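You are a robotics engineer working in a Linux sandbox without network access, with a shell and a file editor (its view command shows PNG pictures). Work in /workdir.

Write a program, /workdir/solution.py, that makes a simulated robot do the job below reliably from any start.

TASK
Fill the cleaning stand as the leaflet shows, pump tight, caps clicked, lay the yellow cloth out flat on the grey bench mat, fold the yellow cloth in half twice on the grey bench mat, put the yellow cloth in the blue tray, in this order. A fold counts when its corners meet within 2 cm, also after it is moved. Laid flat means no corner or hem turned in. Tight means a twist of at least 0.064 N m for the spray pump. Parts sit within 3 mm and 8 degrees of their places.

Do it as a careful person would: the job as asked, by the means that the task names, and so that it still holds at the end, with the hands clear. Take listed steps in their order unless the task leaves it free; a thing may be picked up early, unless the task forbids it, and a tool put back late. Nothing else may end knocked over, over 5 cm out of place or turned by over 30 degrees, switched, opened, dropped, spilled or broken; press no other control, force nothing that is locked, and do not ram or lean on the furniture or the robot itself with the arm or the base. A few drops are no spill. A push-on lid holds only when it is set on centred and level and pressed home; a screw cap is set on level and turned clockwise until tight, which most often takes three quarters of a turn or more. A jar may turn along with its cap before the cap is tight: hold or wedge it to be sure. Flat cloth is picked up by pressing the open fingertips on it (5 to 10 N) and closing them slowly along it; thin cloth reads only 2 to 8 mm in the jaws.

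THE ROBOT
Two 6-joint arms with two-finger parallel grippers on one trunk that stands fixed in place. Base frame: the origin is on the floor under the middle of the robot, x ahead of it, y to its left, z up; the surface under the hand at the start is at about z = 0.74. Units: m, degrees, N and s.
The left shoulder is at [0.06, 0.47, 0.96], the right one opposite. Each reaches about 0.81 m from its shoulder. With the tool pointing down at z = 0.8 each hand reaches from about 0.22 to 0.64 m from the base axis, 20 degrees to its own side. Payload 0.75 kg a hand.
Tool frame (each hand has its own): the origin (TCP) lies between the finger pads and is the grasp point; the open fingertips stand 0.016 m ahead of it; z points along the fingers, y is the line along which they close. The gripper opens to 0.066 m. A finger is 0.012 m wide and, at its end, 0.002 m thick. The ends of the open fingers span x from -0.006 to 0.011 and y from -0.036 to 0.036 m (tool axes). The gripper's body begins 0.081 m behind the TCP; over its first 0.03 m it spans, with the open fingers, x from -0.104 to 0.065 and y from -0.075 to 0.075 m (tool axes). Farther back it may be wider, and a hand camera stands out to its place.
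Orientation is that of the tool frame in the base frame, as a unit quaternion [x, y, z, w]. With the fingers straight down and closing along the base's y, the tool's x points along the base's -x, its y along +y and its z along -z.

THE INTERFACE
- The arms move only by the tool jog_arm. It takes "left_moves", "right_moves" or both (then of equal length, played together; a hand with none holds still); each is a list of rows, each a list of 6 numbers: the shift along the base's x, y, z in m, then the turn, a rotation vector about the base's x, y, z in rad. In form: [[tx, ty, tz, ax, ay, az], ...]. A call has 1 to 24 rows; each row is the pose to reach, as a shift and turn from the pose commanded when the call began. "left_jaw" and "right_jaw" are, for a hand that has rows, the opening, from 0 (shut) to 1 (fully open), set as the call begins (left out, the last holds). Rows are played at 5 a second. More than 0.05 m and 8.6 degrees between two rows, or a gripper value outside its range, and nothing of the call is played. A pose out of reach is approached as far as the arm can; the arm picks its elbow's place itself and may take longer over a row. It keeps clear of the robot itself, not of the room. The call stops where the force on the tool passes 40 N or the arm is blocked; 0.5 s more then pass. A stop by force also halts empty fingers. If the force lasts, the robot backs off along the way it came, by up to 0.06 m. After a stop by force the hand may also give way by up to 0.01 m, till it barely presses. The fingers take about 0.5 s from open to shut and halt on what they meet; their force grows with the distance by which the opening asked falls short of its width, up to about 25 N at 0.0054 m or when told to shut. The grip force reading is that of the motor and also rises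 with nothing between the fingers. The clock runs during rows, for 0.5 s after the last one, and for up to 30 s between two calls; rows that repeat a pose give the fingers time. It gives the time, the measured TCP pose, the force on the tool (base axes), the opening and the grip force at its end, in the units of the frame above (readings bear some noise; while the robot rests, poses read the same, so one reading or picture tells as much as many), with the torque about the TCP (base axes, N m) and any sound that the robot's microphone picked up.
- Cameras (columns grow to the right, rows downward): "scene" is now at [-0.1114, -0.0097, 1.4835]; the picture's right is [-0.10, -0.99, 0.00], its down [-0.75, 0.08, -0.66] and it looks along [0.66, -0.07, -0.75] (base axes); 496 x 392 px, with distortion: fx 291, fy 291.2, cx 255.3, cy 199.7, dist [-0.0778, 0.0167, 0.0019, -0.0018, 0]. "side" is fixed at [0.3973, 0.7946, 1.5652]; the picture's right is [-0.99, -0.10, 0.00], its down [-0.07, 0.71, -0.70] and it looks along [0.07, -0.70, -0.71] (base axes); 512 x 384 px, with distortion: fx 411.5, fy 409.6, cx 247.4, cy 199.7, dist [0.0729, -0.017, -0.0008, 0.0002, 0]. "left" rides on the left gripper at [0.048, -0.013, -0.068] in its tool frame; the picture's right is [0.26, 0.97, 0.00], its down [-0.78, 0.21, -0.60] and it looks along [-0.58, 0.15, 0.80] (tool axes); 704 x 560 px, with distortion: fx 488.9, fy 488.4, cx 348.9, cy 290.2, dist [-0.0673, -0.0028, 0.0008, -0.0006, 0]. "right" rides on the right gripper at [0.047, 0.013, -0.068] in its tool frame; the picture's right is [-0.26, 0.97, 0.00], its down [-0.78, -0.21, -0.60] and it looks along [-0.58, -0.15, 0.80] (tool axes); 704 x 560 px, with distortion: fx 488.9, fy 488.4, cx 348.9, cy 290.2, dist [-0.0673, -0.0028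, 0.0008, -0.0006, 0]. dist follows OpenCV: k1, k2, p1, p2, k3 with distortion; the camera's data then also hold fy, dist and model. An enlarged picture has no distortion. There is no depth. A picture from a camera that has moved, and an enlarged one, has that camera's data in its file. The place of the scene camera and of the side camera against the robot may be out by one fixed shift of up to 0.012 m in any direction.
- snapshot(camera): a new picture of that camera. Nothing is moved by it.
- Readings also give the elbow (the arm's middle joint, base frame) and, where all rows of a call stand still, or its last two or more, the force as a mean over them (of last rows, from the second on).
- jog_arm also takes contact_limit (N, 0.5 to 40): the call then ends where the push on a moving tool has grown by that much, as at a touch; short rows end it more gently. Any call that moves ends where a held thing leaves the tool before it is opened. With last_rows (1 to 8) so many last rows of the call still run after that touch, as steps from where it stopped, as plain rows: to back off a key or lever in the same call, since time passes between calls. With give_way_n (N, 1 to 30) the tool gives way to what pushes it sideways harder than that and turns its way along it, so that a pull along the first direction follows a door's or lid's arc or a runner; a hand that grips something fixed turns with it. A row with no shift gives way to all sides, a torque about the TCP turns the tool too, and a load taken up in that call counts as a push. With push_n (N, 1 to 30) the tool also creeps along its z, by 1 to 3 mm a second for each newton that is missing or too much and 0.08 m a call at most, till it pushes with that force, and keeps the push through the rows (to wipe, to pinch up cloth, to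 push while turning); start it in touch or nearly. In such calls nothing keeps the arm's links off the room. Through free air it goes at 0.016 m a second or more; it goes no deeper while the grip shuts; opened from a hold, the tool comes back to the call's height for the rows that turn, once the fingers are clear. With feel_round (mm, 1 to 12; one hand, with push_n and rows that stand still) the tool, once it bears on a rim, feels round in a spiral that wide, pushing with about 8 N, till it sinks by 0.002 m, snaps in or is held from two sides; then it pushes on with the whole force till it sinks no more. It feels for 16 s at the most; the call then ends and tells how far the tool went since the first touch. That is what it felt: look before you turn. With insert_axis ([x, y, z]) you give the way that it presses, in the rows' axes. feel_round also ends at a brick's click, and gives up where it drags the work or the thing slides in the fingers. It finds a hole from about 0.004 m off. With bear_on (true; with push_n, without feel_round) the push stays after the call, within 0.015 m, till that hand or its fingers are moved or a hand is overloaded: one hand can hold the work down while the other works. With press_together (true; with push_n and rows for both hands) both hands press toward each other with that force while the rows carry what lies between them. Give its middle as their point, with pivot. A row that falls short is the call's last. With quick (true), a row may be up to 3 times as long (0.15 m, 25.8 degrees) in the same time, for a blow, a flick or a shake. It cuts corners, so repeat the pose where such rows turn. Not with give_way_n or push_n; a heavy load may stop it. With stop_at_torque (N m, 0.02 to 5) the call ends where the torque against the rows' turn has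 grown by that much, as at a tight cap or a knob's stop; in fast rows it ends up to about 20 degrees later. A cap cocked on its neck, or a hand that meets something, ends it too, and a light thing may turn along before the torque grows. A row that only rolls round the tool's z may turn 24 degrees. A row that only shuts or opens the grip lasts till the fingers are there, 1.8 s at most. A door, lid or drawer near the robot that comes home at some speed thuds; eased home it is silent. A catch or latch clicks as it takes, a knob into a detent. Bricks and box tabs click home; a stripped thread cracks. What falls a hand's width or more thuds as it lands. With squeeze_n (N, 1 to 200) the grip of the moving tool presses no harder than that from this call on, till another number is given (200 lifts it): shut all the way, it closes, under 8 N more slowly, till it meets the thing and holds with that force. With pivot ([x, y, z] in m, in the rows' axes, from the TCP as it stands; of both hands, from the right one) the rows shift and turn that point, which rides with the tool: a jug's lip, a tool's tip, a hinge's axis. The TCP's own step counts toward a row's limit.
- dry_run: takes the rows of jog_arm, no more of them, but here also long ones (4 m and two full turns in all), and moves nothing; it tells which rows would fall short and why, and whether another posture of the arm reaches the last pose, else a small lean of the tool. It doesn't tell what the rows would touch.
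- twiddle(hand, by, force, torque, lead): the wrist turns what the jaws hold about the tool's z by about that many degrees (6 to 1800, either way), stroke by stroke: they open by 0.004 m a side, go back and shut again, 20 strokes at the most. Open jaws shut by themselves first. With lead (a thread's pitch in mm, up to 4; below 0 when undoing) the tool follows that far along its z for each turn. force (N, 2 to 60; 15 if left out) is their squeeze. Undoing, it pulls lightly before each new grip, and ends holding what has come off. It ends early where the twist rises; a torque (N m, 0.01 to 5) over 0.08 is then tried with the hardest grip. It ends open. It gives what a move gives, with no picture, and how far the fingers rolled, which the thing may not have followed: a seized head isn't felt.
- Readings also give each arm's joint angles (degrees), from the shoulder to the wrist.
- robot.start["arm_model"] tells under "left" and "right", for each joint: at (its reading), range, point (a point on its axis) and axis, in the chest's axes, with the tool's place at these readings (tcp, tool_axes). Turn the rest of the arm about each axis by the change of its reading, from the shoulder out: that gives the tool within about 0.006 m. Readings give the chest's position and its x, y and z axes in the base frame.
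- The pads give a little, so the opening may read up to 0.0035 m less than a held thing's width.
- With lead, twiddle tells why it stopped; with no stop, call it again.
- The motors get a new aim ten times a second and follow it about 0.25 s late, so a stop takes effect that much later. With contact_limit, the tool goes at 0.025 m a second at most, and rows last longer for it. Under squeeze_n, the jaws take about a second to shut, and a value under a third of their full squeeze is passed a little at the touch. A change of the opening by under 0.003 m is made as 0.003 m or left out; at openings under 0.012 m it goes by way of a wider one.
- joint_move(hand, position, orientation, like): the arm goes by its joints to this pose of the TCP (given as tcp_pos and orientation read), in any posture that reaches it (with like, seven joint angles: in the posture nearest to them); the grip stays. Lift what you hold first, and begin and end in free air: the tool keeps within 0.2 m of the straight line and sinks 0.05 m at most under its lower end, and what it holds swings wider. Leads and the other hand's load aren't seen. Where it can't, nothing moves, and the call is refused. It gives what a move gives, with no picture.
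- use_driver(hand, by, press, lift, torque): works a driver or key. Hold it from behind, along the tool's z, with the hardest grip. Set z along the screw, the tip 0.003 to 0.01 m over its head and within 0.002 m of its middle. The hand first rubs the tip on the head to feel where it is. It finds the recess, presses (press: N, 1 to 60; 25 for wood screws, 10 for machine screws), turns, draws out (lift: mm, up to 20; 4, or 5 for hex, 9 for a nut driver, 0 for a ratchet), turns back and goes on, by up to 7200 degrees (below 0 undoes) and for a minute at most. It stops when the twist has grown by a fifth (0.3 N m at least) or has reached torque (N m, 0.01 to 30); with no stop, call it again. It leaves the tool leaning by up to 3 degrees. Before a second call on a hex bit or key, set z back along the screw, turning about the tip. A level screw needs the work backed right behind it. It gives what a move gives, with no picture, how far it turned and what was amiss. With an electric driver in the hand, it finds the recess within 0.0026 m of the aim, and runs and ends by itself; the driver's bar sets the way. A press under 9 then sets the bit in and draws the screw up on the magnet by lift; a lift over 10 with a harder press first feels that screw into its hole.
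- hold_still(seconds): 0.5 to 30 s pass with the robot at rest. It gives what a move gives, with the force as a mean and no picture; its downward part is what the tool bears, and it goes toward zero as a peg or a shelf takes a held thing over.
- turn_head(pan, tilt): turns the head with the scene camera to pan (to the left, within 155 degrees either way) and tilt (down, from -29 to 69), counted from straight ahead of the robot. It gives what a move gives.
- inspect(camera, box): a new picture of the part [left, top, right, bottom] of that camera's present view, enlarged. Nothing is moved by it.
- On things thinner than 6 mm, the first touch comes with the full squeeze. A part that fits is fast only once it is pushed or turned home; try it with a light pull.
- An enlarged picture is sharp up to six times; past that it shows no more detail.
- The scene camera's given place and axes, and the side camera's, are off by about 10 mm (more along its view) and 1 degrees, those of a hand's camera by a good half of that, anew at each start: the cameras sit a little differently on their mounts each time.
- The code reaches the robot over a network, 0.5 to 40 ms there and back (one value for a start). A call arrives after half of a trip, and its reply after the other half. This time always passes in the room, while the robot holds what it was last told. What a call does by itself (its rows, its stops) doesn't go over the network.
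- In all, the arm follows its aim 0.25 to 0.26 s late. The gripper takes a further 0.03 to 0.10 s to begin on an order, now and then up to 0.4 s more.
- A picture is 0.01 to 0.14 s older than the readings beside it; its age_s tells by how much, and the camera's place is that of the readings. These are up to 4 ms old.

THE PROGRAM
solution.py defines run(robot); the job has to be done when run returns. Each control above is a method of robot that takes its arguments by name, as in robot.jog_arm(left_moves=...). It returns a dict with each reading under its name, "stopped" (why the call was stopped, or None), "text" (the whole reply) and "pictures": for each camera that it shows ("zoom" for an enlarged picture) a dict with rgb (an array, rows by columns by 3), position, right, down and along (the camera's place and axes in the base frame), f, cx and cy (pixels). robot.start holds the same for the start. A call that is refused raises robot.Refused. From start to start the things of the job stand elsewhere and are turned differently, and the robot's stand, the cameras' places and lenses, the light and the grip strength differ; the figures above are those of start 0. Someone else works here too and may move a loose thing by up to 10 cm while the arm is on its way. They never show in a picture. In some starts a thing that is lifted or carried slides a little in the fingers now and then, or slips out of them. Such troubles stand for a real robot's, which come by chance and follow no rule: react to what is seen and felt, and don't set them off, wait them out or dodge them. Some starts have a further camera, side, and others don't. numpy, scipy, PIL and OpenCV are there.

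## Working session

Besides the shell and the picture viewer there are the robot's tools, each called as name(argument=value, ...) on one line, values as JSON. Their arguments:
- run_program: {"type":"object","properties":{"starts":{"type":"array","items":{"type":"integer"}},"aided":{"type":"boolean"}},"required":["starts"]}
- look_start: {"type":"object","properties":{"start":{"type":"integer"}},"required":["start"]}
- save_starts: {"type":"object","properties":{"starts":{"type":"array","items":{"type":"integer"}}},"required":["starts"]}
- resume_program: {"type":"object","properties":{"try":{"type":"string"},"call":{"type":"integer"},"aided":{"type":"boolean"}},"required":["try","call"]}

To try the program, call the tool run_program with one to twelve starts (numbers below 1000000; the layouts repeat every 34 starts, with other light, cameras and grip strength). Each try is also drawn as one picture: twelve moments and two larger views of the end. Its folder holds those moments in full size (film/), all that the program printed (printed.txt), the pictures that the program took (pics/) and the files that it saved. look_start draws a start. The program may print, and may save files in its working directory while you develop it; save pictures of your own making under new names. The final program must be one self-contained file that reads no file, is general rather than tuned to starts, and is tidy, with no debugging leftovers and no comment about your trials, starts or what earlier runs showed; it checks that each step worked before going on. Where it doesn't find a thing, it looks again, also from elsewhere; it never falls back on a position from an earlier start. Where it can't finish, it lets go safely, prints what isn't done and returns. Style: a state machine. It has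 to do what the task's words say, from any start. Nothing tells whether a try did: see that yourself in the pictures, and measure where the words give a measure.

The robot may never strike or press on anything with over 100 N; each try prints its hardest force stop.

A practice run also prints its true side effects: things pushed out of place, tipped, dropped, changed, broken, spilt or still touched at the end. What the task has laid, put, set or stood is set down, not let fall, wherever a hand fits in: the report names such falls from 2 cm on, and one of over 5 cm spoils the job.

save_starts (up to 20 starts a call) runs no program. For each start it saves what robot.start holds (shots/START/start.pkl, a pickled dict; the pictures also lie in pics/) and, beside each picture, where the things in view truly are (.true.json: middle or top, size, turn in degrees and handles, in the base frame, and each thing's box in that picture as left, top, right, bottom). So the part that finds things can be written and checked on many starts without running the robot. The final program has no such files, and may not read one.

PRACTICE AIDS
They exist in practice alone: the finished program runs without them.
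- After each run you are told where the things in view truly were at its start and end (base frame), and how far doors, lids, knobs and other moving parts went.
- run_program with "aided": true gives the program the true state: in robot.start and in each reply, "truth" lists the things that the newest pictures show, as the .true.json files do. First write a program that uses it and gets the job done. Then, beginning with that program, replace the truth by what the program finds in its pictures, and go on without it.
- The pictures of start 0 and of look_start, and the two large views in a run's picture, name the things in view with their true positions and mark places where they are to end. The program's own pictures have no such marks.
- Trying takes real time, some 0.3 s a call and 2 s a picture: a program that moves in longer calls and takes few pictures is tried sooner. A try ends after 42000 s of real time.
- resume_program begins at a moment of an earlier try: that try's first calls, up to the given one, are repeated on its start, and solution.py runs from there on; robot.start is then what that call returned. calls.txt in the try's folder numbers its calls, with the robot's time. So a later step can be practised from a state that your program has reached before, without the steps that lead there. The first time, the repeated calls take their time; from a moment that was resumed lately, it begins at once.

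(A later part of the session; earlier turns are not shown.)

View /workdir/out/m.png

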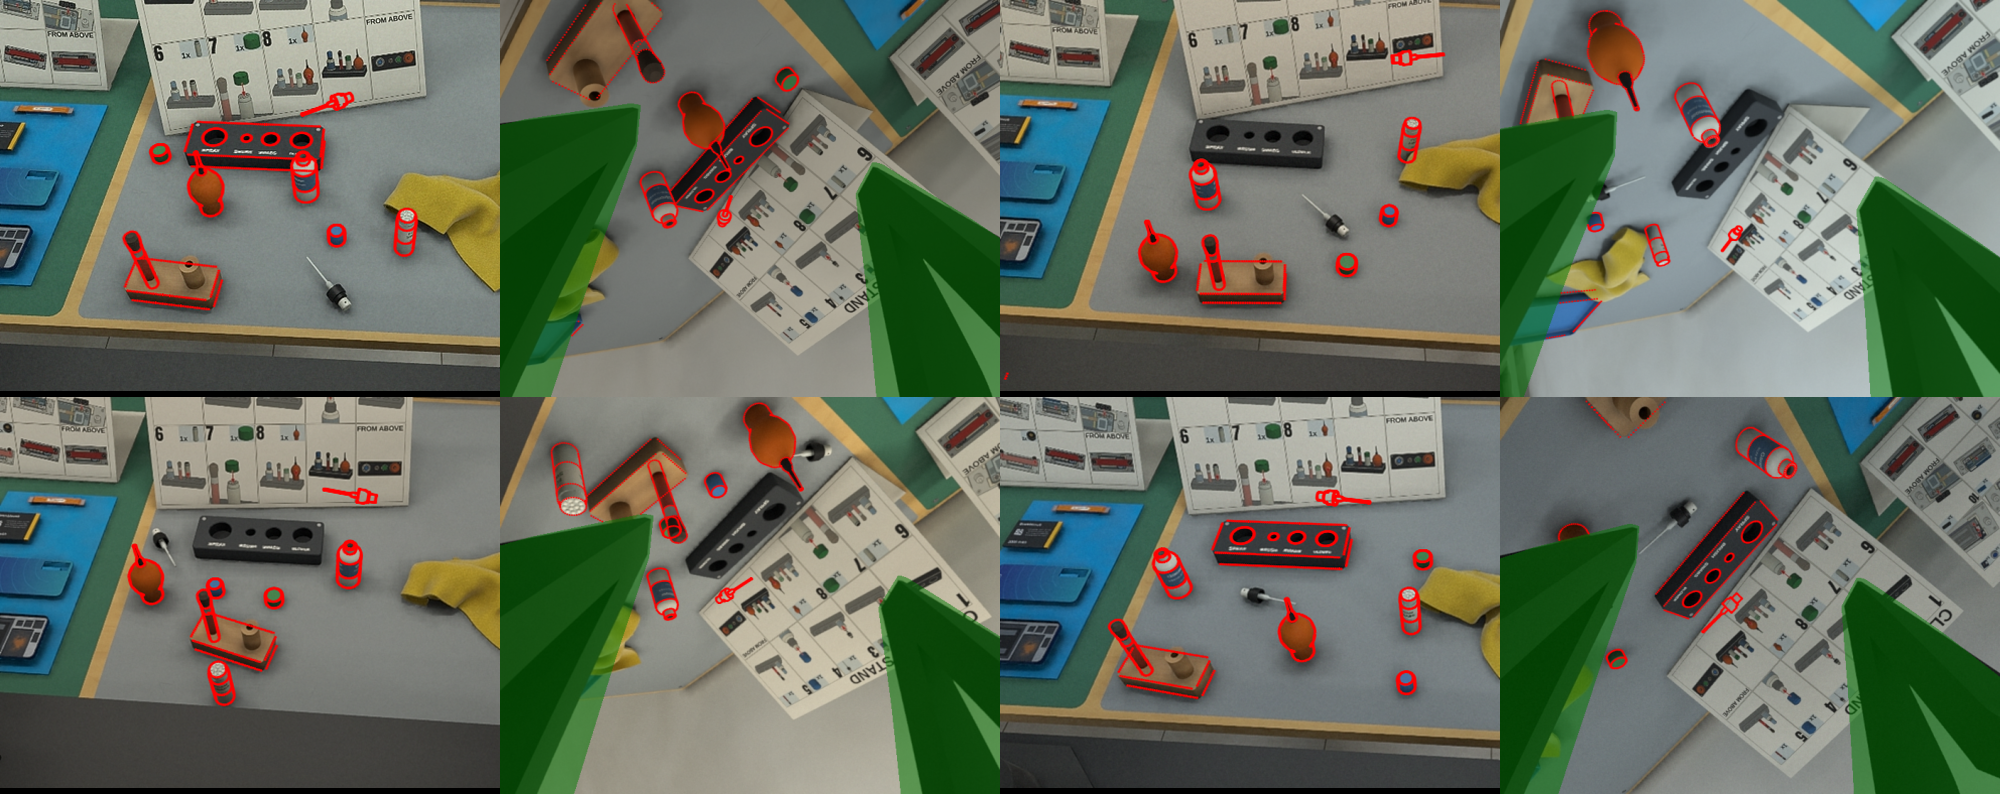

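```bash
cd /workdir; cat > parts/p55_things.py <<'E'
# ---------------------------------------------------------------- the things of the job

class Rest:
    """A way in which a thing may rest on the table, with the spots of colour that it then shows.

    A spot is (x, y, z, radius, colour) in mm, before the thing is turned to one of its yaws; the
    radius brings the spot round to the side that faces the camera. Blanks are spots just beside
    the thing, which lack its first colour.
    """

    def __init__(self, pose, spots, blanks, yaws=(0,)):
        self.pose, self.spots, self.yaws = pose, spots, np.array(yaws) * DEG
        self.blanks = [(x, y, *spots[0][2:]) for x, y in blanks]


def around(reach):
    return [(reach, 0), (-reach, 0), (0, reach), (0, -reach)]


def standing(shape, bands, foot=0):
    spots = [(0, 0, foot + z, radius, colour) for radius, z, colour in bands]
    return Rest(Pose(UP * foot * MM, np.eye(3)), spots, around(shape.radius / MM + 12))


def in_block(shape, bands):
    return standing(shape, bands, HOLE_FLOOR / MM)


def upside_down(shape, bands):
    return Rest(Pose(UP * shape.height, rot_y(np.pi)), standing(shape, bands).spots, around(shape.radius / MM + 12))


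def lying(shape, bands, pitch=0):
    R = rot_y((90 + pitch) * DEG)
    lowest = (shape.profile[:, 1] * R[2, 2] - shape.profile[:, 0] * np.cos(pitch * DEG)).min()
    pose = Pose([-bands[0][1] * MM, 0, -lowest], R)
    spots = [(*(pose.world(UP * z * MM) / MM), 0, colour) for _, z, colour in bands]
    return Rest(pose, spots, around(shape.radius / MM + 12)[2:], range(0, 360, 10))


def head_down(shape, bands):
    return lying(shape, bands, 4)


class Part:
    """A loose part: its shape, its bands of colour as (radius, height, colour), its likeliest rest first.

    It is gripped at the height grip, so far ahead of the TCP, with that squeeze; in mm and N.
    """

    def __init__(self, shape, bands, rests, grip, ahead, squeeze):
        self.shape, self.bands, self.squeeze = shape, bands, squeeze
        self.rests = [rest(shape, bands) for rest in rests]
        self.grip, self.pad = grip * MM, np.array([3, 0, ahead]) * MM
        self.width = 2 * shape.radius_at(self.grip)
        self.skin = shape.skin()

    def held(self, lean):
        """Its pose in the tool's axes when the fingers lean by that angle off its axis."""
        R = rot_y(np.pi + lean)
        return Pose(self.pad - R[:, 2] * self.grip, R)


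HOLE_FLOOR = 4 * MM
PARTS = {
    "dust blower": Part(
        Turned([(14.3, 0), (14.8, 1), (14.8, 21.4), (20, 32.4), (22.8, 43.6), (21.8, 55.4), (15.6, 67.4),
                (6.4, 76.5), (5.4, 78.4), (4.7, 86.1), (2.4, 92.2), (1.6, 118)], [(5.4, 78.4)]),
        [(22, 48, "orange"), (14.8, 12, "orange"), (12, 70, "orange"), (4, 86, "dark")],
        (standing, lying), grip=46, ahead=7, squeeze=10),
    "dust brush": Part(
        Turned([(6.7, 0), (6.7, 84.4), (8.3, 99.4), (8, 106.2), (4.2, 110)], [(6.7, 70), (6.7, 84.4)]),
        [(6.7, 40, "red"), (6.7, 60, "red"), (8, 98, "dark")],
        (in_block, lying), grip=60, ahead=6, squeeze=18),
    "green cap": Part(
        Turned([(12.6, 0), (12.6, 15), (11.8, 16)], [(11.8, 16)], 1.5),
        [(0, 15, "green"), (12.6, 7, "green")],
        (standing, lying, upside_down), grip=9.5, ahead=11, squeeze=20),
    "blue cap": Part(
        Turned([(11, 0), (11, 19.1), (9.5, 21.5)], [(9.5, 21.5)], 1.5),
        [(0, 20, "blue"), (11, 9, "blue")],
        (standing, lying, upside_down), grip=12.5, ahead=10, squeeze=20),
    "spray bottle": Part(
        Turned([(15.8, 0), (16.8, 1), (16.8, 61.2), (16.6, 63.6), (14.4, 68.4), (8.5, 71.8), (8.5, 81.6)],
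               [(16.8, 25.4), (16.8, 59.2), (6.2, 81.6)]),
        [(16.8, 34, "navy"), (16.8, 52, "navy"), (13, 69, "white")],
        (standing, lying), grip=48, ahead=5, squeeze=15),
    "spray pump": Part(
        Turned([(1.3, 0), (1.3, 45), (3.6, 48.5), (3.6, 58.5), (11.2, 58.5), (11.2, 70.5), (9, 72), (9, 76),
                (6.6, 76.5), (6.6, 88.5)], spacing=1.5),
        [(11.2, 65, "dark"), (6.6, 85, "white"), (1.3, 25, "white")],
        (head_down,), grip=64.5, ahead=10, squeeze=20),
    "swab tube": Part(
        Turned([(11.7, 0), (12.2, 0.7), (12.2, 66.8), (10.8, 67.8), (10.8, 75)], [(12.2, 29.2), (12.2, 59)]),
        [(0, 75, "white"), (12.2, 14, "dim")],
        (standing, lying), grip=52, ahead=6, squeeze=15),
}

HOLES = {"spray bottle": (-62.3, 4.4, 17.5), "dust brush": (-14, 4.4, 7.2),
         "swab tube": (22, 4.4, 12.4), "dust blower": (68.2, 4.4, 15.3)}
UNTURNED = Pose(np.zeros(3), np.eye(3))
FIXTURES = {
    "stand": (Slab((200, 67, 26.5), 5, list(HOLES.values())),
              Rest(UNTURNED, [(x, y, 26, 0, "dark") for x in range(-90, 91, 36) for y in (-20, 0, 25)],
                   [(x, y) for x in (-80, 0, 80) for y in (-70, 45)] + [(x, y) for x in (-114, 114) for y in (-15, 15)],
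                   range(-126, -53, 3))),
    "block": (Slab((110, 48, 24), 4),
              Rest(UNTURNED, [(x, y, 22, 0, "wood") for x in (-46, 0, 46) for y in (-16, 16)],
                   [(x, y) for x in (-40, 40) for y in (-50, 50)] + [(-70, 0), (70, 0)], range(-180, 0, 5))),
    "tray": (Slab((210, 210, 22), 14, spacing=6),
             Rest(UNTURNED, [(x, y, 14, 0, "blue") for x in (-88, 0, 88) for y in (-88, 0, 88)],
                  around(124), range(-45, 45, 5))),
}
POST, POST_PLACE = Turned([(11, 0), (11, 64)]), np.array([30, 0, 0]) * MM
LEAFLET, LEAFLET_LEAN = Slab((6, 460, 290), 0), 20 * DEG


E
python3 - <<'E'
import re
p='/workdir/parts/p50_shapes.py'; s=open(p).read()
s=s.replace('''    def distance(self, points):
        """Roughly how far points, in the thing's own axes, lie outside it."""
        r, z = np.hypot(points[..., 0], points[..., 1]), points[..., 2]
        if r.min() > self.radius + 0.02:
            return np.hypot(r - self.radius, np.maximum(z - self.height, 0))
        flat, start, step = np.stack([r, z], -1)[..., None, :], self.profile[:-1], np.diff(self.profile, axis=0)
        share = np.clip(((flat - start) * step).sum(-1) / (step * step).sum(-1), 0, 1)
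        return length(flat - start - share[..., None] * step).min(-1) * np.where(r < self.radius_at(z), -1, 1)
''','''    def skin(self):
        heights = np.linspace(1e-4, self.height - 1e-4, int(self.height / 0.012) + 2)
        return np.concatenate([ring(UP * z, self.radius_at(z), 1)[0] for z in heights])

    def distance(self, points):
        """Roughly how far points, in the thing's own axes, lie outside it."""
        r, z = np.hypot(points[..., 0], points[..., 1]), points[..., 2]
        rough = np.hypot(np.maximum(r - self.radius, 0), z - np.clip(z, 0, self.height))
        near = rough < 0.025
        if near.any():
            flat, start, step = np.c_[r[near], z[near]][:, None], self.profile[:-1], np.diff(self.profile, axis=0)
            share = np.clip(((flat - start) * step).sum(-1) / (step * step).sum(-1), 0, 1)
            outside = np.where(r[near] < self.radius_at(z[near]), -1, 1)
            rough[near] = length(flat - start - share[..., None] * step).min(-1) * outside
        return rough
''')
open(p,'w').write(s)
E
cat > parts/p60_see.py <<'E'
# ---------------------------------------------------------------- finding things

HUES = {"blue": (-0.47, 0.36, 0.13), "navy": (-0.25, 0.21, 0.1), "green": (-0.57, -0.42, 0.18),
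        "orange": (0.74, -1.05, 0.25), "red": (0.9, -0.25, 0.22), "wood": (0.25, -0.31, 0.1),
        "yellow": (0.16, -1.0, 0.3)}
CELL = 0.004
CELLS = np.stack(np.meshgrid(np.arange(0.14, 0.76, CELL), np.arange(-0.68, 0.68, CELL), [TABLE], indexing="ij"), -1)[:, :, 0]
MID_BENCH = CELLS[35:120:2, 80:260:2].reshape(-1, 3)


def cell_values(grid, points):
    """The values that a map of the bench's cells has under these points."""
    index = np.clip(np.rint((points[..., :2] - CELLS[0, 0, :2]) / CELL).astype(int), 0, np.array(grid.shape) - 1)
    return grid[index[..., 0], index[..., 1]]


def ramp(values, low, high):
    return np.clip((values - low) / (high - low), 0, 1)


def tones(view):
    """Redness, blueness and brightness of each pixel, as logarithms against the grey mat."""
    if "tones" not in view.cache:
        rgb = cv2.GaussianBlur(view.rgb.astype(np.float32), (0, 0), 0.8)
        pixels = view.project(MID_BENCH)
        seen = view.pick(rgb, pixels[view.shows(pixels)])
        seen = seen[(seen.mean(1) > 70) & (np.ptp(seen, axis=1) < 0.22 * seen.mean(1))]
        mat = np.median(seen, 0) if len(seen) > 20 else np.full(3, 128, np.float32)
        red, green, blue = cv2.split(np.log(rgb / mat + 0.04))
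        view.cache["tones"] = np.dstack([red - green, blue - green, np.maximum(np.maximum(red, green), blue)])
    return view.cache["tones"]


def likeness(tone, colour):
    """How well, from 0 to 1, these tones match that colour."""
    redness, blueness, bright = np.moveaxis(tone, -1, 0)
    if colour in HUES:
        red, blue, spread = HUES[colour]
        off = ((redness - red) ** 2 + (blueness - blue) ** 2) / (2 * spread ** 2)
        return np.exp(-off ** 2) * ramp(bright, -1.5, -1.1)
    tint = np.hypot(redness, blueness)
    if colour == "dark":
        return ramp(bright, -0.35, -0.7) * ramp(tint, 0.5, 0.3)
    brightness = {"white": ramp(bright, 0.08, 0.3), "grey": ramp(bright, -0.7, -0.4),
                  "dim": ramp(bright, 0, -0.2) * ramp(bright, -1.0, -0.7)}
    return brightness[colour] * ramp(tint, 0.2, 0.1)


def votes(views, cells, z, radius, colour):
    """For each of the cells, the share of the views that see that colour at that height over it."""
    total, count = np.zeros(cells.shape[:2]), np.full(cells.shape[:2], 0.1 + 0.02 * len(views))
    for view in views:
        points = cells + UP * z * MM
        if radius:
            points = points + unit((view.pose.p - cells) * [1, 1, 0]) * radius * MM
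        pixels = view.project(points)
        shown = view.shows(pixels, 2)
        total[shown] += likeness(view.pick(tones(view), pixels[shown]), colour)
        count += shown
    return (total / count).astype(np.float32)


def likely_poses(rest, views, allowed, count):
    """The allowed places where a resting thing's colours show best, as (score, pose)."""
    border = int(max(np.hypot(*spot[:2]) for spot in rest.spots + rest.blanks) * MM / CELL) + 2
    window = tuple(slice(max(0, along.min() - border), along.max() + border) for along in np.nonzero(allowed))
    cells, allowed = CELLS[window], allowed[window]
    maps = {kind: votes(views, cells, *kind) for kind in {spot[2:] for spot in rest.spots}}

    def mean_of(spots, yaw):
        shifts = [rot_z(yaw) @ [x, y, 0] * MM / CELL for x, y, *_ in spots]
        return np.mean([cv2.warpAffine(maps[spot[2:]], np.float32([[1, 0, -shift[1]], [0, 1, -shift[0]]]),
                                       allowed.shape[::-1]) for spot, shift in zip(spots, shifts)], 0)

    groups = [[spot for spot in rest.spots if spot[4] == colour] for colour in {spot[4] for spot in rest.spots}]
    scores = np.array([np.prod([mean_of(group, yaw) for group in groups], 0) ** (1 / len(groups))
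                       - mean_of(rest.blanks, yaw) for yaw in rest.yaws])
    best = cv2.GaussianBlur(scores.max(0), (0, 0), 0.8) * allowed
    peaks = np.argwhere((best == ndimage.maximum_filter(best, 7)) & (best > 0.08))
    peaks = peaks[np.argsort(-best[tuple(peaks.T)])[:count]]
    return [(best[i, j], Pose(cells[i, j], rot_z(rest.yaws[scores[:, i, j].argmax()])) * rest.pose) for i, j in peaks]


def colour_share(name, thing, views, others=()):
    """How well a part's bands of colour show where it is supposed to be; None if they are out of sight."""
    found = []
    for view in views:
        for radius, z, colour in PARTS[name].bands:
            centre, axis = thing.point(z * MM), thing.pose.R[:, 2]
            point = (centre + unit(np.cross(axis, np.cross(view.pose.p - centre, axis))) * radius * MM)[None]
            if view.shows(view.project(point), 3)[0] and not thing.covered(point, view, others)[0]:
                found.append(likeness(view.pick(tones(view), view.project(point)), colour)[0])
    return np.mean(found) if found else None


def table_freedom(thing, shift):
    """How a thing that rests on the table may be off its supposed pose."""
    axis = thing.pose.R[:, 2]
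    shifts = np.diag([shift, shift, 1.0 * MM])
    if abs(axis[2]) < 0.7:
        return twists(shifts, [UP * 8 * DEG, np.cross(UP, axis) * 2 * DEG], axis * thing.shape.height * 0.6)
    if isinstance(thing.shape, Slab):
        return twists(shifts, [UP * 3 * DEG])
    return twists(shifts, np.eye(3)[:2] * 0.3 * DEG)


def home_in(thing, views, others=(), reach=6 * MM):
    """Fit a resting thing that is known to about that reach; returns the share of its edges that show."""
    thing.pose = best_of(thing, views, level_search(reach, max(1.0 * MM, reach / 7)), others, reach / 3)
    if isinstance(thing.shape, Slab) or abs(thing.pose.R[2, 2]) < 0.7:
        step = min(1.5 * DEG, 1.2 * MM / thing.shape.radius)
        yaws = twists(turns=np.outer(np.arange(-7, 8) * step, UP), about=thing.pose.R[:, 2] * thing.shape.height * 0.7)
        thing.pose = best_of(thing, views, grid_of(yaws, level_search(2 * MM, 1 * MM)), others)
    return fit_edges(thing, views, table_freedom(thing, 3 * MM), others)


def sharpest(views, point, count):
    """The views that show the point, the sharpest first."""
    showing = [view for view in views if view.shows(view.project(point[None]), 10)[0]]
    return sorted(showing, key=lambda view: view.pixel_size(point))[:count]


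def search(shape, rest, views, allowed, others=(), count=3):
    """The best match for a resting thing on the allowed cells, as (colour score, share of edges, thing)."""
    found = []
    for score, pose in likely_poses(rest, views, allowed, count):
        if not found or score > 0.5 * found[0][0]:
            thing = Thing(shape, pose)
            near = sharpest(views, thing.point(shape.height / 2), 5)
            found.append((score, home_in(thing, near, others, 14 * MM if isinstance(shape, Slab) else 6 * MM), thing))
    return max(found, key=lambda match: match[0] * match[1], default=(0, 0, None))


def find_mat(views):
    """The cells of the grey mat, with what stands on it."""
    grey = (votes(views, CELLS, 0, 0, "grey") > 0.5).astype(np.uint8)
    _, labels, stats, _ = cv2.connectedComponentsWithStats(cv2.morphologyEx(grey, cv2.MORPH_OPEN, np.ones((5, 5))))
    if len(stats) < 2:
        raise Trouble("the grey mat is not in sight")
    cells = np.argwhere(labels == 1 + stats[1:, cv2.CC_STAT_AREA].argmax())
    near = cells[cells[:, 0] < cells[:, 0].min() + 0.25 / CELL]
    mat = np.zeros(grey.shape, bool)
    mat[int(np.percentile(near[:, 0], 0.6)):, near[:, 1].min():int(np.percentile(near[:, 1], 99.8)) + 1] = True
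    return mat


def find_leaflet(landmarks, stand):
    """The leaflet behind the stand, from the plane on which most landmarks there lie."""
    points = landmarks[(landmarks[:, 2] > TABLE + 0.03) & (length((landmarks - stand)[:, :2]) < 0.33)] - stand
    best = 0, 0.0, 0.06, 0.0
    for yaw in np.arange(-30, 31) * DEG:
        depths = points @ heading(yaw) - points[:, 2] * np.tan(LEAFLET_LEAN)
        for depth in np.arange(0.03, 0.2, 0.003):
            inside = np.abs(depths - depth) < 0.003
            if inside.sum() > max(best[0], 8):
                best = inside.sum(), yaw, depth, np.percentile(points[inside] @ heading(yaw + np.pi / 2), [1, 99]).mean()
    _, yaw, depth, side = best
    return Thing(LEAFLET, Pose(stand + rot_z(yaw) @ [depth, side, 0], rot_z(yaw) @ rot_y(LEAFLET_LEAN)))


def hide_pieces(view, pieces):
    """Mark the pixels that these convex pieces cover."""
    cover = np.zeros(view.hidden.shape, np.uint8)
    for piece in pieces:
        local = view.pose.local(skin(piece, 0.03))
        local = local[unit(local)[:, 2] > 0.25]
        if len(local) > 2:
            cv2.fillConvexPoly(cover, cv2.convexHull(np.rint(view.project(view.pose.world(local))).astype(np.int32)), 1)
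    view.hidden = cv2.dilate(cover, np.ones((5, 5), np.uint8)) > 0


E
python3 - <<'E'
p='/workdir/parts/p50_shapes.py'; s=open(p).read()
s=s.replace('''        shown = view.shows(pixels, 4) & (view.pose.local(points)[:, 2] > 0.02)
        for other in others:
            if other is not self and shown.any() and other.stands_before(self, view.pose.p):
                shown[shown] = ~other.shape.hides(other.pose.local(points[shown]), other.pose.local(view.pose.p))
''','''        shown = view.shows(pixels, 4)
        shown[shown] = ~self.covered(points[shown], view, others)
''')
s=s.replace('''    def stands_before(self, other, eye):''','''    def covered(self, points, view, others):
        """Which of these points of it the other things hide."""
        covered = np.zeros(len(points), bool)
        for other in others:
            if other is not self and len(points) and other.in_line_with(self, view.pose.p):
                covered |= other.shape.hides(other.pose.local(points), other.pose.local(view.pose.p))
        return covered

    def in_line_with(self, other, eye):''')
s=s.replace('''    Returns the share of its edges that each view bears out, and how many points it shows of them.
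''','''    Returns the share of its edges that the views bear out.
''')
s=s.replace('''        rows, misses, weights, shares, counts = [np.zeros((0, len(freedom)))], [[]], [[]], [], []''','''        rows, misses, weights, borne = [np.zeros((0, len(freedom)))], [[]], [[]], 0''')
s=s.replace('''            counts.append(len(points))
            if len(points) < 6:
                shares.append(0.0)
                continue''','''            if len(points) < 6:
                continue''')
s=s.replace('''            shares.append(np.mean((peaks[pick] > 0.8) & (np.abs(found) < 0.45 * MM + 0.7 * size)))''','''            borne += np.sum((peaks[pick] > 0.8) & (np.abs(found) < 0.45 * MM + 0.7 * size))''')
s=s.replace('''    return np.array(shares), np.array(counts)''','''    return borne / (len(misses) + 8)''')
open(p,'w').write(s)
p='/workdir/parts/p00_base.py'; s=open(p).read()
s=s.replace('''        flat = local[..., :2] / np.maximum(local[..., 2:], 1e-3)
''','''        flat = local[..., :2] / np.maximum(local[..., 2:], 1e-5)
''')
s=s.replace('''            x, y = flat[..., 0], flat[..., 1]
            r2 = np.minimum(x * x + y * y, 2.0)
            gain = 1 + r2 * (k1 + r2 * (k2 + r2 * k3))
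            flat = np.stack([x * gain + 2 * p1 * x * y + p2 * (r2 + 2 * x * x),
                             y * gain + 2 * p2 * x * y + p1 * (r2 + 2 * y * y)], -1)''','''            near = np.clip(flat, -1.1, 1.1)
            x, y = near[..., 0], near[..., 1]
            r2 = x * x + y * y
            gain = r2 * (k1 + r2 * (k2 + r2 * k3))
            flat = flat + np.stack([x * gain + 2 * p1 * x * y + p2 * (r2 + 2 * x * x),
                                    y * gain + 2 * p2 * x * y + p1 * (r2 + 2 * y * y)], -1)''')
open(p,'w').write(s)
E
cd dev; cat > t_det.py <<'E'
from dv import *
import sys,time,os
np.set_printoptions(precision=1,suppress=True,linewidth=200)
RUNS=['007_start4','007_start7','007_start18','007_start21']+['008_start%d'%s for s in (9,13,15,17,19,25,27)]
if len(sys.argv)>1: RUNS=[RUNS[int(a)] for a in sys.argv[1:]]
ims=[]
for r in RUNS:
    R=Run(r); T=R.T[21]
    f=R.dir+'/lm.pkl'
    if not os.path.exists(f):
        c=Calibration(); sh=[]
        for n in [5,6,8,9,11,12,14,15,17,18,20,21]:
            v=R.view(n); sh.append((v.camera,given_pose(list(R.L[n][1]['pics'].values())[0]) if v.camera=='scene' else R.q[n][v.camera],v))
        c.solve(sh); pickle.dump(c.landmarks,open(f,'wb'))
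    t0=time.time()
    V=[masked(R,n) for n in [4,5,6,8,11,14,17,20,9,12,15,18,21]]
    allowed=find_mat(V[:1]); things={}; out=r[4:]; c=CELLS[allowed]; out+=' mat %s'%((np.r_[c.min(0)[:2],c.max(0)[1]]-np.array(T['blue tray']['centre'])[[0,1,1]])*1e3)
    s,P=likely_poses(FIXTURES['stand'][1],V[:1],allowed,1)[0]
    for name,(shape,rest) in FIXTURES.items():
        s,e,th=search(shape,rest,V,allowed); things[name]=th; out+=' | %s %.2f %.2f'%(name,s,e)
        tn={'block':'drilled block','tray':'blue tray'}.get(name)
        if tn: out+=str((th.pose.p-T[tn]['centre'])[:2]*1e3)
        else: out+=str((P.p-th.pose.p)*1e3)
        if name!='block': allowed&=th.distance(CELLS+UP*0.01)>0.004
    lf=find_leaflet(pickle.load(open(f,'rb')),things['stand'].pose.p); allowed&=lf.pose.local(CELLS)[...,0]<0
    out+=' leaf %s %.0f/%.0f'%((lf.pose.p+0.0965*unit(at_height(lf.pose.R[:,0],0))-T['leaflet']['centre'])[:2]*1e3,bearing(lf.pose.R[:,0])/DEG,T['leaflet']['yaw']+90)
    print(out); out='   '
    for name,P in PARTS.items():
        s,e,th=search(P.shape,P.rests[0],V,allowed,list(things.values()))
        if th is None: out+=' | %s NONE'%name; continue
        things[name]=th; out+=' | %s %.2f %.2f %.2f %s'%(name[:7],s,e,colour_share(name,th,V[1:2],things.values()) or -1,(th.point(P.shape.height/2)-T[name]['centre'])*1e3)
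        if name!='spray pump': allowed&=length((CELLS-th.pose.p)[...,:2])>P.shape.radius+0.005
    print(out,'%.1fs'%(time.time()-t0))
    for v in (V[1],V[4]):
        im=bgr(v); im[v.hidden]=im[v.hidden]//2+[0,60,0]
        for th in things.values(): dots(im,v,th)
        ims.append(im)
cv2.imwrite('../out/m.png',mont(ims[:8],4,500))
E
python3 t_det.py
```

```text
start4 mat [-185. -130.  758.] | stand 0.59 0.85[-8.6  0.1  0.3] | block 0.62 0.87[-3.9  0.4] | tray 0.74 0.88[-1.8  2.1] leaf [15.9 12.1] 16/15
    | dust bl 0.50 0.92 1.00 [-4.5  1.4 -0.4] | dust br 0.63 0.90 0.99 [-4.5  0.5 -0.5] | green c 0.71 0.88 0.99 [-4.1  0.9 -0.8] | blue ca 0.73 0.92 0.99 [-3.9  0.4 -0.5] | spray b 0.74 0.89 1.00 [-4.1  1.   0.1] | spray p 0.50 0.60 0.68 [-4.9  1.4 -0.5] | swab tu 0.69 0.69 1.00 [-3.7  0.5 -1.6] 3.8s
start7 mat [-189. -136.  760.] | stand 0.56 0.88[-12.8  -1.4   1. ] | block 0.66 0.79[-4.6  0.8] | tray 0.67 0.62[-6.2 -3.6] leaf [ 1.8 15.7] 19/19
    | dust bl 0.39 0.92 0.86 [-3.2  0.5 -1.3] | dust br 0.68 0.91 0.96 [-4.9  1.5 -1.2] | green c 0.76 0.82 0.99 [-3.9 -0.2 -0.4] | blue ca 0.73 0.92 1.00 [-3.9 -0.3 -0.1] | spray b 0.73 0.83 1.00 [-4.6  1.1 -0.5] | spray p 0.50 0.60 0.67 [-4.5  0.1 -0.5] | swab tu 0.55 0.64 0.50 [-4.2 -0.2 -1.1] 3.6s
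start18 mat [-179. -132.  756.] | stand 0.61 0.75[-7.4 -0.5 -2.3] | block 0.75 0.70[ 0.8 -2.8] | tray 0.73 0.54[-4.2 -5.7] leaf [10.4 -6.7] 5/5
    | dust bl 0.43 0.85 0.98 [ 1.2 -2.9  1.3] | dust br 0.65 0.81 0.96 [ 1.2 -1.6  0.6] | green c 0.70 0.85 1.00 [ 0.9 -2.5  1. ] | blue ca 0.70 0.87 0.98 [ 1.5 -3.5  1.3] | spray b 0.70 0.74 1.00 [-1.3 -2.8  1.7] | spray p 0.39 0.74 0.96 [ 1.7 -4.9  1.9] | swab tu 0.88 0.55 0.96 [ 1.8 -0.6 -0.8] 3.8s
start21 mat [-185. -126.  762.] | stand 0.64 0.81[-8.8 -3.5  0.8] | block 0.51 0.50[-3.7  2.2] | tray 0.74 0.64[-1.2  5.9] leaf [ 3.1 11.3] 9/8
    | dust bl 0.43 0.77 0.98 [-2.9  2.6 -1.1] | dust br 0.54 0.80 0.96 [-4.2  3.9 -0.9] | green c 0.76 0.52 1.00 [-3.9  4.8 -0.3] | blue ca 0.52 0.55 0.88 [-2.2  3.3 -0.9] | spray b 0.65 0.79 0.70 [-4.5  4.3 -0.5] | spray p 0.46 0.72 0.90 [-3.1  3.6 -1.2] | swab tu 0.67 0.50 0.87 [-3.2  3.6 -1.8] 3.5s
start9 mat [-185. -134.  754.] | stand 0.60 0.89[-10.5  -2.5  -0.2] | block 0.64 0.86[ 2.5 -3. ] | tray 0.74 0.88[-2.  -3.9] leaf [12.  13.3] -6/-6
    | dust bl 0.42 0.77 0.92 [ 3.4 -2.5 -0.1] | dust br 0.66 0.90 0.96 [ 2.1 -2.7  0.1] | green c 0.69 0.85 0.98 [-0.7 -2.8  0.1] | blue ca 0.72 0.96 1.00 [ 0.8 -3.1 -0. ] | spray b 0.71 0.84 0.89 [ 1.4 -4.1  0.3] | spray p 0.40 0.29 0.65 [-3.3 -9.1  0.3] | swab tu 0.86 0.76 1.00 [ 0.9 -4.1 -1.1] 3.7s
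start13 mat [-185. -130.  758.] | stand 0.61 0.84[-10.   -3.6  -0.2] | block 0.61 0.71[-3.2 -0.5] | tray 0.74 0.72[1.9 2.6] leaf [ 6.4 -8.6] -8/-9
    | dust bl 0.46 0.90 0.75 [-4.   0.2  0.2] | dust br 0.66 0.85 0.96 [-2.7 -1.2  0.1] | green c 0.81 0.90 0.99 [-1.8  1.7  0.1] | blue ca 0.39 0.60 0.78 [-4.3 -1.3 -0.5] | spray b 0.73 0.86 0.94 [-3.1 -0.6  0.1] | spray p 0.40 0.28 0.67 [-3.4 -3.7 -0.4] | swab tu 0.84 0.63 1.00 [-0.9 -1.  -1.2] 3.8s
start15 mat [-185. -134.  754.] | stand 0.56 0.87[-8.1 -1.6  0.7] | block 0.70 0.85[-0.8 -0.9] | tray 0.74 0.80[ 1.1 -0.7] leaf [8.6 6.8] 0/-1
    | dust bl 0.43 0.94 1.00 [-0.9 -1.3 -0.9] | dust br 0.65 0.87 0.99 [-0.4 -0.9 -0.6] | green c 0.77 0.87 1.00 [-0.  -1.4 -0.1] | blue ca 0.70 0.92 1.00 [-0.1 -1.6 -0.8] | spray b 0.72 0.82 0.84 [-0.  -1.7 -0.2] | spray p 0.47 0.56 0.67 [-1.6 -0.7 -0.1] | swab tu 0.87 0.64 1.00 [-1.  -2.  -2.2] 3.4s
start17 mat [-185. -134.  770.] | stand 0.59 0.92[-0.9 -0.7 -1.4] | block 0.67 0.78[-3.9  1.4] | tray 0.71 0.91[0.1 0.3] leaf [ 4.7 -7.2] -11/-11
    | dust bl 0.47 0.90 1.00 [-3.9  2.   0.3] | dust br 0.69 0.87 0.99 [-4.3  2.1  0.2] | green c 0.75 0.86 1.00 [-3.3  1.   0.2] | blue ca 0.71 0.91 1.00 [-3.8  2.1  0.7] | spray b 0.64 0.81 1.00 [-4.2  2.5  0.5] | spray p 0.55 0.79 0.96 [-3.8  0.7  1.1] | swab tu 0.80 0.71 1.00 [-4.2  2.  -0.5] 4.0s
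start19 mat [-181. -134.  762.] | stand 0.58 0.81[-11.8   2.6   1.9] | block 0.62 0.80[ 3.6 -1. ] | tray 0.73 0.81[1.5 0.1] leaf [17.9 74.3] 5/5
    | dust bl 0.47 0.91 1.00 [ 3.4 -2.5 -1.7] | dust br 0.67 0.78 0.98 [ 3.3 -0.9 -1.2] | green c 0.82 0.86 1.00 [ 2.2 -0.6 -1.6] | blue ca 0.69 0.96 1.00 [ 3.3 -1.6 -1.7] | spray b 0.73 0.81 0.84 [ 3.8 -1.6 -1.3] | spray p 0.30 0.31 0.67 [ 2.  14.4  2. ] | swab tu 0.86 0.69 0.90 [ 2.7 -1.  -2.5] 4.1s
start25 mat [-189. -132.  756.] | stand 0.66 0.84[-8.8 -0.9  0.6] | block 0.63 0.79[-3.4  1.5] | tray 0.67 0.72[-8.2  1.2] leaf [ 3.1 31. ] 6/5
    | dust bl 0.42 0.94 1.00 [-3.9 -0.1 -0.5] | dust br 0.67 0.88 0.98 [-3.6  0.3 -0.7] | green c 0.75 0.88 1.00 [-3.6  0.8 -0.5] | blue ca 0.63 0.88 0.98 [-3.8  0.9 -0.3] | spray b 0.56 0.76 0.90 [-4.6  0.2 -0.5] | spray p 0.46 0.25 0.67 [ 5.5 42.7 -0. ] | swab tu 0.86 0.61 1.00 [-3.5  0.3 -2. ] 4.2s
start27 mat [-185. -128.  760.] | stand 0.59 0.71[-9.3 -1.8 -1.2] | block 0.66 0.49[-1.5  1.1] | tray 0.77 0.80[-1.   5.7] leaf [ 5.9 30.9] 1/1
    | dust bl 0.45 0.54 0.97 [-3.   2.9 -0.3] | dust br 0.59 0.68 0.99 [-2.6  1.5 -0.5] | green c 0.65 0.84 0.98 [-2.2  1.6 -0.6] | blue ca 0.42 0.87 0.87 [-3.4  0.9  0.1] | spray b 0.68 0.74 0.90 [-4.3  0.1  1.6] | spray p 0.33 0.65 0.92 [-3.4  0.3  1. ] | swab tu 0.91 0.56 1.00 [-2.5  1.9 -0.6] 4.1s
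```

```bash
cd /workdir; python3 - <<'E'
p='/workdir/parts/p50_shapes.py'; s=open(p).read()
s=s.replace('''def best_of(thing, views, tries, others=(), coarse=1.0 * MM):
    """The pose, among these twists of the thing, at which its edges show best."""
    total = np.zeros(len(tries))''','''def take_best(thing, views, tries, others=(), coarse=1.0 * MM):
    """Give the thing that one of these twists at which its edges show best; returns how well they do."""
    total, count = np.zeros(len(tries)), 8''')
s=s.replace('''    return twisted(thing.pose, tries[total.argmax()])
''','''            count += len(points)
    thing.pose = twisted(thing.pose, tries[total.argmax()])
    return total.max() / count
''')
open(p,'w').write(s)
p='/workdir/parts/p60_see.py'; s=open(p).read()
a=s.index('def home_in'); b=s.index('def sharpest')
s=s[:a]+'''def home_in(thing, views, others=(), reach=6 * MM):
    """Fit a resting thing that is known to about that reach; returns the share of its edges that show."""
    take_best(thing, views, level_search(reach, max(1.0 * MM, reach / 7)), others, reach / 3)
    if isinstance(thing.shape, Slab) or is_lying(thing):
        step = min(1.5 * DEG, 1.2 * MM / thing.shape.radius)
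        take_best(thing, views, grid_of(yaw_search(thing, 7 * step, step), level_search(2 * MM, 1 * MM)), others)
    return fit_edges(thing, views, table_freedom(thing, 3 * MM), others)


def is_lying(thing):
    return abs(thing.pose.R[2, 2]) < 0.7


def yaw_search(thing, reach, step):
    return twists(turns=np.outer(np.arange(-reach, reach + step / 2, step), UP),
                  about=thing.pose.R[:, 2] * thing.shape.height * 0.7)


def best_heading(thing, pivot, views, others):
    """The lying thing, turned about the pivot to where its edges show best."""
    choices = [Thing(thing.shape, Pose(pivot, rot_z(yaw)) * thing.pose.shifted(-pivot)) for yaw in np.arange(0, 360, 20) * DEG]
    return max(choices, key=lambda choice: take_best(
        choice, views, grid_of(yaw_search(choice, 10 * DEG, 2.5 * DEG), level_search(3 * MM, 1.5 * MM)), others))


'''+s[b:]
s=s.replace('''            near = sharpest(views, thing.point(shape.height / 2), 5)
''','''            near = sharpest(views, thing.point(shape.height / 2), 5)
            if is_lying(thing):
                thing = best_heading(thing, (pose * rest.pose.inverse()).p, near[:4], others)
''')
s=s.replace("    if abs(axis[2]) < 0.7:\n","    if is_lying(thing):\n")
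a=s.index('def find_leaflet'); b=s.index('def hide_pieces')
s=s[:a]+'''def find_leaflet(landmarks, stand, views):
    """The leaflet behind the stand: the plane on which most landmarks there lie, and its outline."""
    points = landmarks[(landmarks[:, 2] > TABLE + 0.03) & (length((landmarks - stand)[:, :2]) < 0.33)] - stand

    def support(plane):
        return np.sum(np.abs(points @ heading(plane[0]) - points[:, 2] * np.tan(LEAFLET_LEAN) - plane[1]) < 0.003)

    yaw, depth = max(itertools.product(np.arange(-30, 31) * DEG, np.arange(0.03, 0.2, 0.003)), key=support)
    R = rot_z(yaw) @ rot_y(LEAFLET_LEAN - np.pi / 2)
    leaflet = Thing(LEAFLET, Pose(stand + heading(yaw) * depth + R @ (LEAFLET.size * [0.5, 0, -1]), R))
    take_best(leaflet, views, twists(np.outer(np.arange(-0.1, 0.1, 0.002), R[:, 1])), coarse=4 * MM)
    return leaflet


'''+s[b:]
open(p,'w').write(s)
p='/workdir/parts/p55_things.py'; s=open(p).read()
s=s.replace("Slab((6, 460, 290), 0)","Slab((282, 420, 4), 0, spacing=12)")
open(p,'w').write(s)
p='/workdir/dev/t_det.py'; s=open(p).read()
s=s.replace("things['stand'].pose.p); allowed&=lf.pose.local(CELLS)[...,0]<0","things['stand'].pose.p,V); allowed&=(lf.pose.local(CELLS)[...,2]>0)|(np.abs(lf.pose.local(CELLS)[...,1])>0.21)")
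s=s.replace("(lf.pose.p+0.0965*unit(at_height(lf.pose.R[:,0],0))","(lf.pose.p+0.048*unit(at_height(lf.pose.R[:,0],0))")
open(p,'w').write(s)
E
cd dev; python3 t_det.py | sed -e 's/.*leaf/leaf/' -e 's/.*spray p/   pump/'
```

```text
leaf [20.5  8.8] 16/15
   pump 0.50 0.78 1.00 [-4.1  0.8  0.2] | swab tu 0.69 0.69 1.00 [-3.7  0.5 -1.6] 6.0s
leaf [-18.9  86.5] 19/19
   pump 0.50 0.84 0.92 [-3.5 -0.8  0.1] | swab tu 0.55 0.64 0.50 [-4.2 -0.2 -1.1] 5.6s
leaf [13.6 -3.1] 5/5
   pump 0.39 0.74 0.96 [ 1.7 -4.9  1.9] | swab tu 0.88 0.55 0.96 [ 1.8 -0.6 -0.8] 5.3s
leaf [7.2 7.8] 9/8
   pump 0.46 0.72 0.90 [-3.1  3.6 -1.3] | swab tu 0.67 0.50 0.87 [-3.2  3.6 -1.8] 5.4s
leaf [22.3 78.3] -6/-6
   pump 0.40 0.76 0.86 [ 3.6 -3.3  0.5] | swab tu 0.86 0.76 1.00 [ 0.9 -4.1 -1.1] 5.3s
leaf [11.1  0.3] -8/-9
   pump 0.40 0.75 0.96 [-2.4 -0.7  0.4] | swab tu 0.84 0.63 1.00 [-0.9 -1.  -1.2] 5.4s
leaf [12.1 -0.4] 0/-1
   pump 0.47 0.77 0.94 [-0.7 -1.4  0.4] | swab tu 0.87 0.64 1.00 [-1.  -2.  -2.2] 5.5s
leaf [ 9.4 -1.4] -11/-11
   pump 0.55 0.79 0.96 [-3.8  0.7  1.1] | swab tu 0.80 0.71 1.00 [-4.2  2.  -0.5] 5.8s
leaf [ 13.  169.6] 5/5
   pump 0.48 0.26 0.22 [ 393.2 -395.5    2.6] | swab tu 0.86 0.69 0.90 [ 2.7 -1.  -2.5] 5.5s
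leaf [ -7.8 168.3] 6/5
   pump 0.46 0.76 0.93 [-4.   0.2 -0.5] | swab tu 0.86 0.61 1.00 [-3.5  0.3 -2. ] 5.8s
leaf [9.9 1.9] 1/1
   pump 0.33 0.65 0.92 [-3.4  0.3  1. ] | swab tu 0.91 0.56 1.00 [-2.5  1.9 -0.6] 5.7s
```

```bash
cd /workdir/dev; cat > t_lf.py <<'E'
from dv import *
from tab import truth
np.set_printoptions(precision=1,suppress=True,linewidth=200)
RUNS=['007_start4','007_start7','007_start18','007_start21']+['008_start%d'%s for s in (9,13,15,17,19,25,27)]
for r in RUNS:
    R=Run(r); T=R.T[21]
    V=[masked(R,n) for n in [4,5,6,8,11]]
    s,e,th=search(*FIXTURES['stand'],V,find_mat(V[:1])); L=T['leaflet']; tr=np.array(T['blue tray']['centre'])
    yaw=(L['yaw']+90)*DEG; print(r,'stand-tray',(th.pose.p-tr)*1e3,round(bearing(th.pose.R[:,0])/DEG+90),'leaf',L['yaw']+90,rot_z(-yaw)@(L['centre']-th.pose.p)*1e3-[96.5,0,0],(L['centre']-tr)*1e3)
for s in range(34):
    T=truth(s)
    if 'leaflet' in T and 'grey bench mat' in T: print(s,(np.array(T['leaflet']['centre'])-T['grey bench mat']['top']+[0.15,0.31,0])[:2]*1e3,T['leaflet']['yaw']+90,end='; ')
E
python3 t_lf.py
```

```text
007_start4 stand-tray [ 95.3 578.  -11.6] 0 leaf 15.0 [ 63.9 -76.1 133.6] [270. 546. 122.]
007_start7 stand-tray [ 95.5 577.  -11.4] 0 leaf 19.0 [  83.6 -129.8  133.4] [308. 513. 122.]
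007_start18 stand-tray [100.  572.7  -9. ] -1 leaf 5.0 [ 77.5 -30.  131. ] [276. 558. 122.]
007_start21 stand-tray [ 95.1 581.5 -11.5] 0 leaf 8.0 [ 92.8 -53.4 133.5] [290. 555. 122.]
008_start9 stand-tray [101.3 572.3 -10.7] -1 leaf -6.0 [ 103.6 -118.1  132.7] [288. 434. 122.]
008_start13 stand-tray [ 96.4 577.7 -10.9] 0 leaf -9.0 [153.4 -71.5 132.9] [332. 468. 122.]
008_start15 stand-tray [ 98.7 575.5 -11.9] 0 leaf -1.0 [ 89.2 -74.3 133.9] [283. 498. 122.]
008_start17 stand-tray [ 95.7 579.   -9.4] 0 leaf -11.0 [ 69.3 -12.6 131.4] [256. 535. 122.]
008_start19 stand-tray [102.2 575.3 -12.7] 0 leaf 5.0 [  96.3 -179.8  134.7] [310. 413. 122.]
008_start25 stand-tray [ 95.4 576.6 -11.5] 0 leaf 5.0 [ 122.3 -122.1  133.5] [324. 474. 122.]
008_start27 stand-tray [ 96.7 578.   -9.5] 0 leaf 1.0 [185.1 -97.9 131.5] [380. 485. 122.]
1 [286. 449.] -2.0; 2 [268. 522.] 13.0; 3 [283. 523.] -3.0; 4 [270. 544.] 15.0; 6 [303. 361.] 9.0; 10 [260. 399.] 0.0; 11 [293. 466.] 10.0; 12 [272. 462.] 10.0; 18 [276. 556.] 5.0; 21 [290. 553.] 8.0; 28 [285. 491.] -12.0; 
```

```bash
cd /workdir; python3 - <<'E'
p='/workdir/parts/p60_see.py'; s=open(p).read()
a=s.index('def find_leaflet'); b=s.index('def hide_pieces')
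s=s[:a]+'''def find_leaflet(landmarks, stand, view):
    """The leaflet behind the stand: on the plane of most landmarks there, where the view shows print."""
    points = landmarks[(landmarks[:, 2] > TABLE + 0.03) & (length((landmarks - stand)[:, :2]) < 0.4)] - stand

    def support(plane):
        return np.sum(np.abs(points @ heading(plane[0]) - points[:, 2] * np.tan(LEAFLET_LEAN) - plane[1]) < 0.003)

    yaw, depth = max(itertools.product(np.arange(-30, 31) * DEG, np.arange(0.03, 0.26, 0.003)), key=support)
    R = rot_z(yaw) @ rot_y(LEAFLET_LEAN - np.pi / 2)
    middle = stand + heading(yaw) * depth + R @ (LEAFLET.size * [0.5, 0, -1])
    sides = np.arange(-0.5, 0.35, 0.003)
    sheet = middle + sides[:, None, None] * R[:, 1] + np.arange(-0.1, 0.08, 0.003)[:, None] * R[:, 0]
    busy = np.tanh(sample(length(np.concatenate(gradients(view, 1.0), 2)), view.project(sheet)) / 3).mean(1)
    side = sides[ndimage.uniform_filter1d(busy, int(LEAFLET.size[1] / 0.003), mode="constant").argmax()]
    return Thing(LEAFLET, Pose(middle + side * R[:, 1], R))


'''+s[b:]
open(p,'w').write(s)
p='/workdir/dev/t_det.py'; s=open(p).read()
s=s.replace("things['stand'].pose.p,V);","things['stand'].pose.p,V[0]);")
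open(p,'w').write(s)
E
cd dev; python3 t_det.py | sed -e 's/.*leaf/leaf/' -e 's/.*spray p/   pump/'
```

```text
leaf [-39.6 218.3] 16/15
   pump 0.50 0.78 1.00 [-4.1  0.8  0.2] | swab tu 0.69 0.69 1.00 [-3.7  0.5 -1.6] 5.8s
leaf [-78.8 260.5] 19/19
   pump 0.50 0.84 0.92 [-3.5 -0.8  0.1] | swab tu 0.55 0.64 0.50 [-4.2 -0.2 -1.1] 5.7s
leaf [ -1.7 172.3] 5/5
   pump 0.45 0.22 0.33 [ 187. -289.    0.] | swab tu 0.88 0.55 0.96 [ 1.8 -0.6 -0.8] 5.1s
leaf [-21.5 188.5] 9/8
   pump 0.46 0.72 0.90 [-3.1  3.6 -1.3] | swab tu 0.67 0.50 0.87 [-3.2  3.6 -1.8] 5.1s
leaf [13.2 -8.2] -6/-6
   pump 0.40 0.76 0.86 [ 3.6 -3.3  0.5] | swab tu 0.86 0.76 1.00 [ 0.9 -4.1 -1.1] 5.3s
leaf [11.1  0.3] -8/-9
   pump 0.40 0.75 0.96 [-2.4 -0.7  0.4] | swab tu 0.84 0.63 1.00 [-0.9 -1.  -1.2] 5.2s
leaf [ 12.1 219.6] 0/-1
   pump 0.47 0.77 0.94 [-0.7 -1.4  0.4] | swab tu 0.87 0.64 1.00 [-1.  -2.  -2.2] 5.1s
leaf [12.4 14.3] -11/-11
   pump 0.55 0.79 0.96 [-3.8  0.7  1.1] | swab tu 0.80 0.71 1.00 [-4.2  2.  -0.5] 5.2s
leaf [26.8 12.2] 5/5
   pump 0.42 0.69 0.70 [ 3.4 -2.3 -0.6] | swab tu 0.86 0.69 0.90 [ 2.7 -1.  -2.5] 4.9s
leaf [7.1 7. ] 5/5
   pump 0.46 0.76 0.93 [-4.   0.2 -0.5] | swab tu 0.86 0.61 1.00 [-3.5  0.3 -2. ] 4.7s
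leaf [10.  -0.1] 1/1
   pump 0.33 0.65 0.92 [-3.4  0.3  1. ] | swab tu 0.91 0.56 1.00 [-2.5  1.9 -0.6] 5.0s
```

```bash
cd /workdir; python3 - <<'E'
p='/workdir/parts/p60_see.py'; s=open(p).read()
s=s.replace("def find_leaflet(landmarks, stand, view):","def find_leaflet(landmarks, stand, mat, view):")
s=s.replace('''    side = sides[ndimage''','''    busy[sheet[:, 0, 1] > CELLS[mat][:, 1].max() + 0.02] = 0
    side = sides[ndimage''')
open(p,'w').write(s)
p='/workdir/dev/t_det.py'; s=open(p).read()
s=s.replace("things['stand'].pose.p,V[0]);","things['stand'].pose.p,allowed,V[0]);")
open(p,'w').write(s)
E
cd dev; python3 t_det.py | sed -e 's/.*leaf/leaf/' -e 's/.*spray p/   pump/' | paste - -
```

```text
leaf [15.8 25.1] 16/15	   pump 0.50 0.78 1.00 [-4.1  0.8  0.2] | swab tu 0.69 0.69 1.00 [-3.7  0.5 -1.6] 5.2s
leaf [ 6.2 13.7] 19/19	   pump 0.50 0.84 0.92 [-3.5 -0.8  0.1] | swab tu 0.55 0.64 0.50 [-4.2 -0.2 -1.1] 4.6s
leaf [12.1 13.9] 5/5	   pump 0.39 0.74 0.96 [ 1.7 -4.9  1.9] | swab tu 0.88 0.55 0.96 [ 1.8 -0.6 -0.8] 5.0s
leaf [ 4.3 25.6] 9/8	   pump 0.46 0.72 0.90 [-3.1  3.6 -1.3] | swab tu 0.67 0.50 0.87 [-3.2  3.6 -1.8] 4.8s
leaf [13.2 -8.2] -6/-6	   pump 0.40 0.76 0.86 [ 3.6 -3.3  0.5] | swab tu 0.86 0.76 1.00 [ 0.9 -4.1 -1.1] 4.8s
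leaf [11.1  0.3] -8/-9	   pump 0.40 0.75 0.96 [-2.4 -0.7  0.4] | swab tu 0.84 0.63 1.00 [-0.9 -1.  -1.2] 4.9s
leaf [12.1 33.6] 0/-1	   pump 0.47 0.77 0.94 [-0.7 -1.4  0.4] | swab tu 0.87 0.64 1.00 [-1.  -2.  -2.2] 4.9s
leaf [12.4 14.3] -11/-11	   pump 0.55 0.79 0.96 [-3.8  0.7  1.1] | swab tu 0.80 0.71 1.00 [-4.2  2.  -0.5] 5.1s
leaf [26.8 12.2] 5/5	   pump 0.42 0.69 0.70 [ 3.4 -2.3 -0.6] | swab tu 0.86 0.69 0.90 [ 2.7 -1.  -2.5] 5.1s
leaf [7.1 7. ] 5/5	   pump 0.46 0.76 0.93 [-4.   0.2 -0.5] | swab tu 0.86 0.61 1.00 [-3.5  0.3 -2. ] 5.0s
leaf [10.  -0.1] 1/1	   pump 0.33 0.65 0.92 [-3.4  0.3  1. ] | swab tu 0.91 0.56 1.00 [-2.5  1.9 -0.6] 5.0s
```

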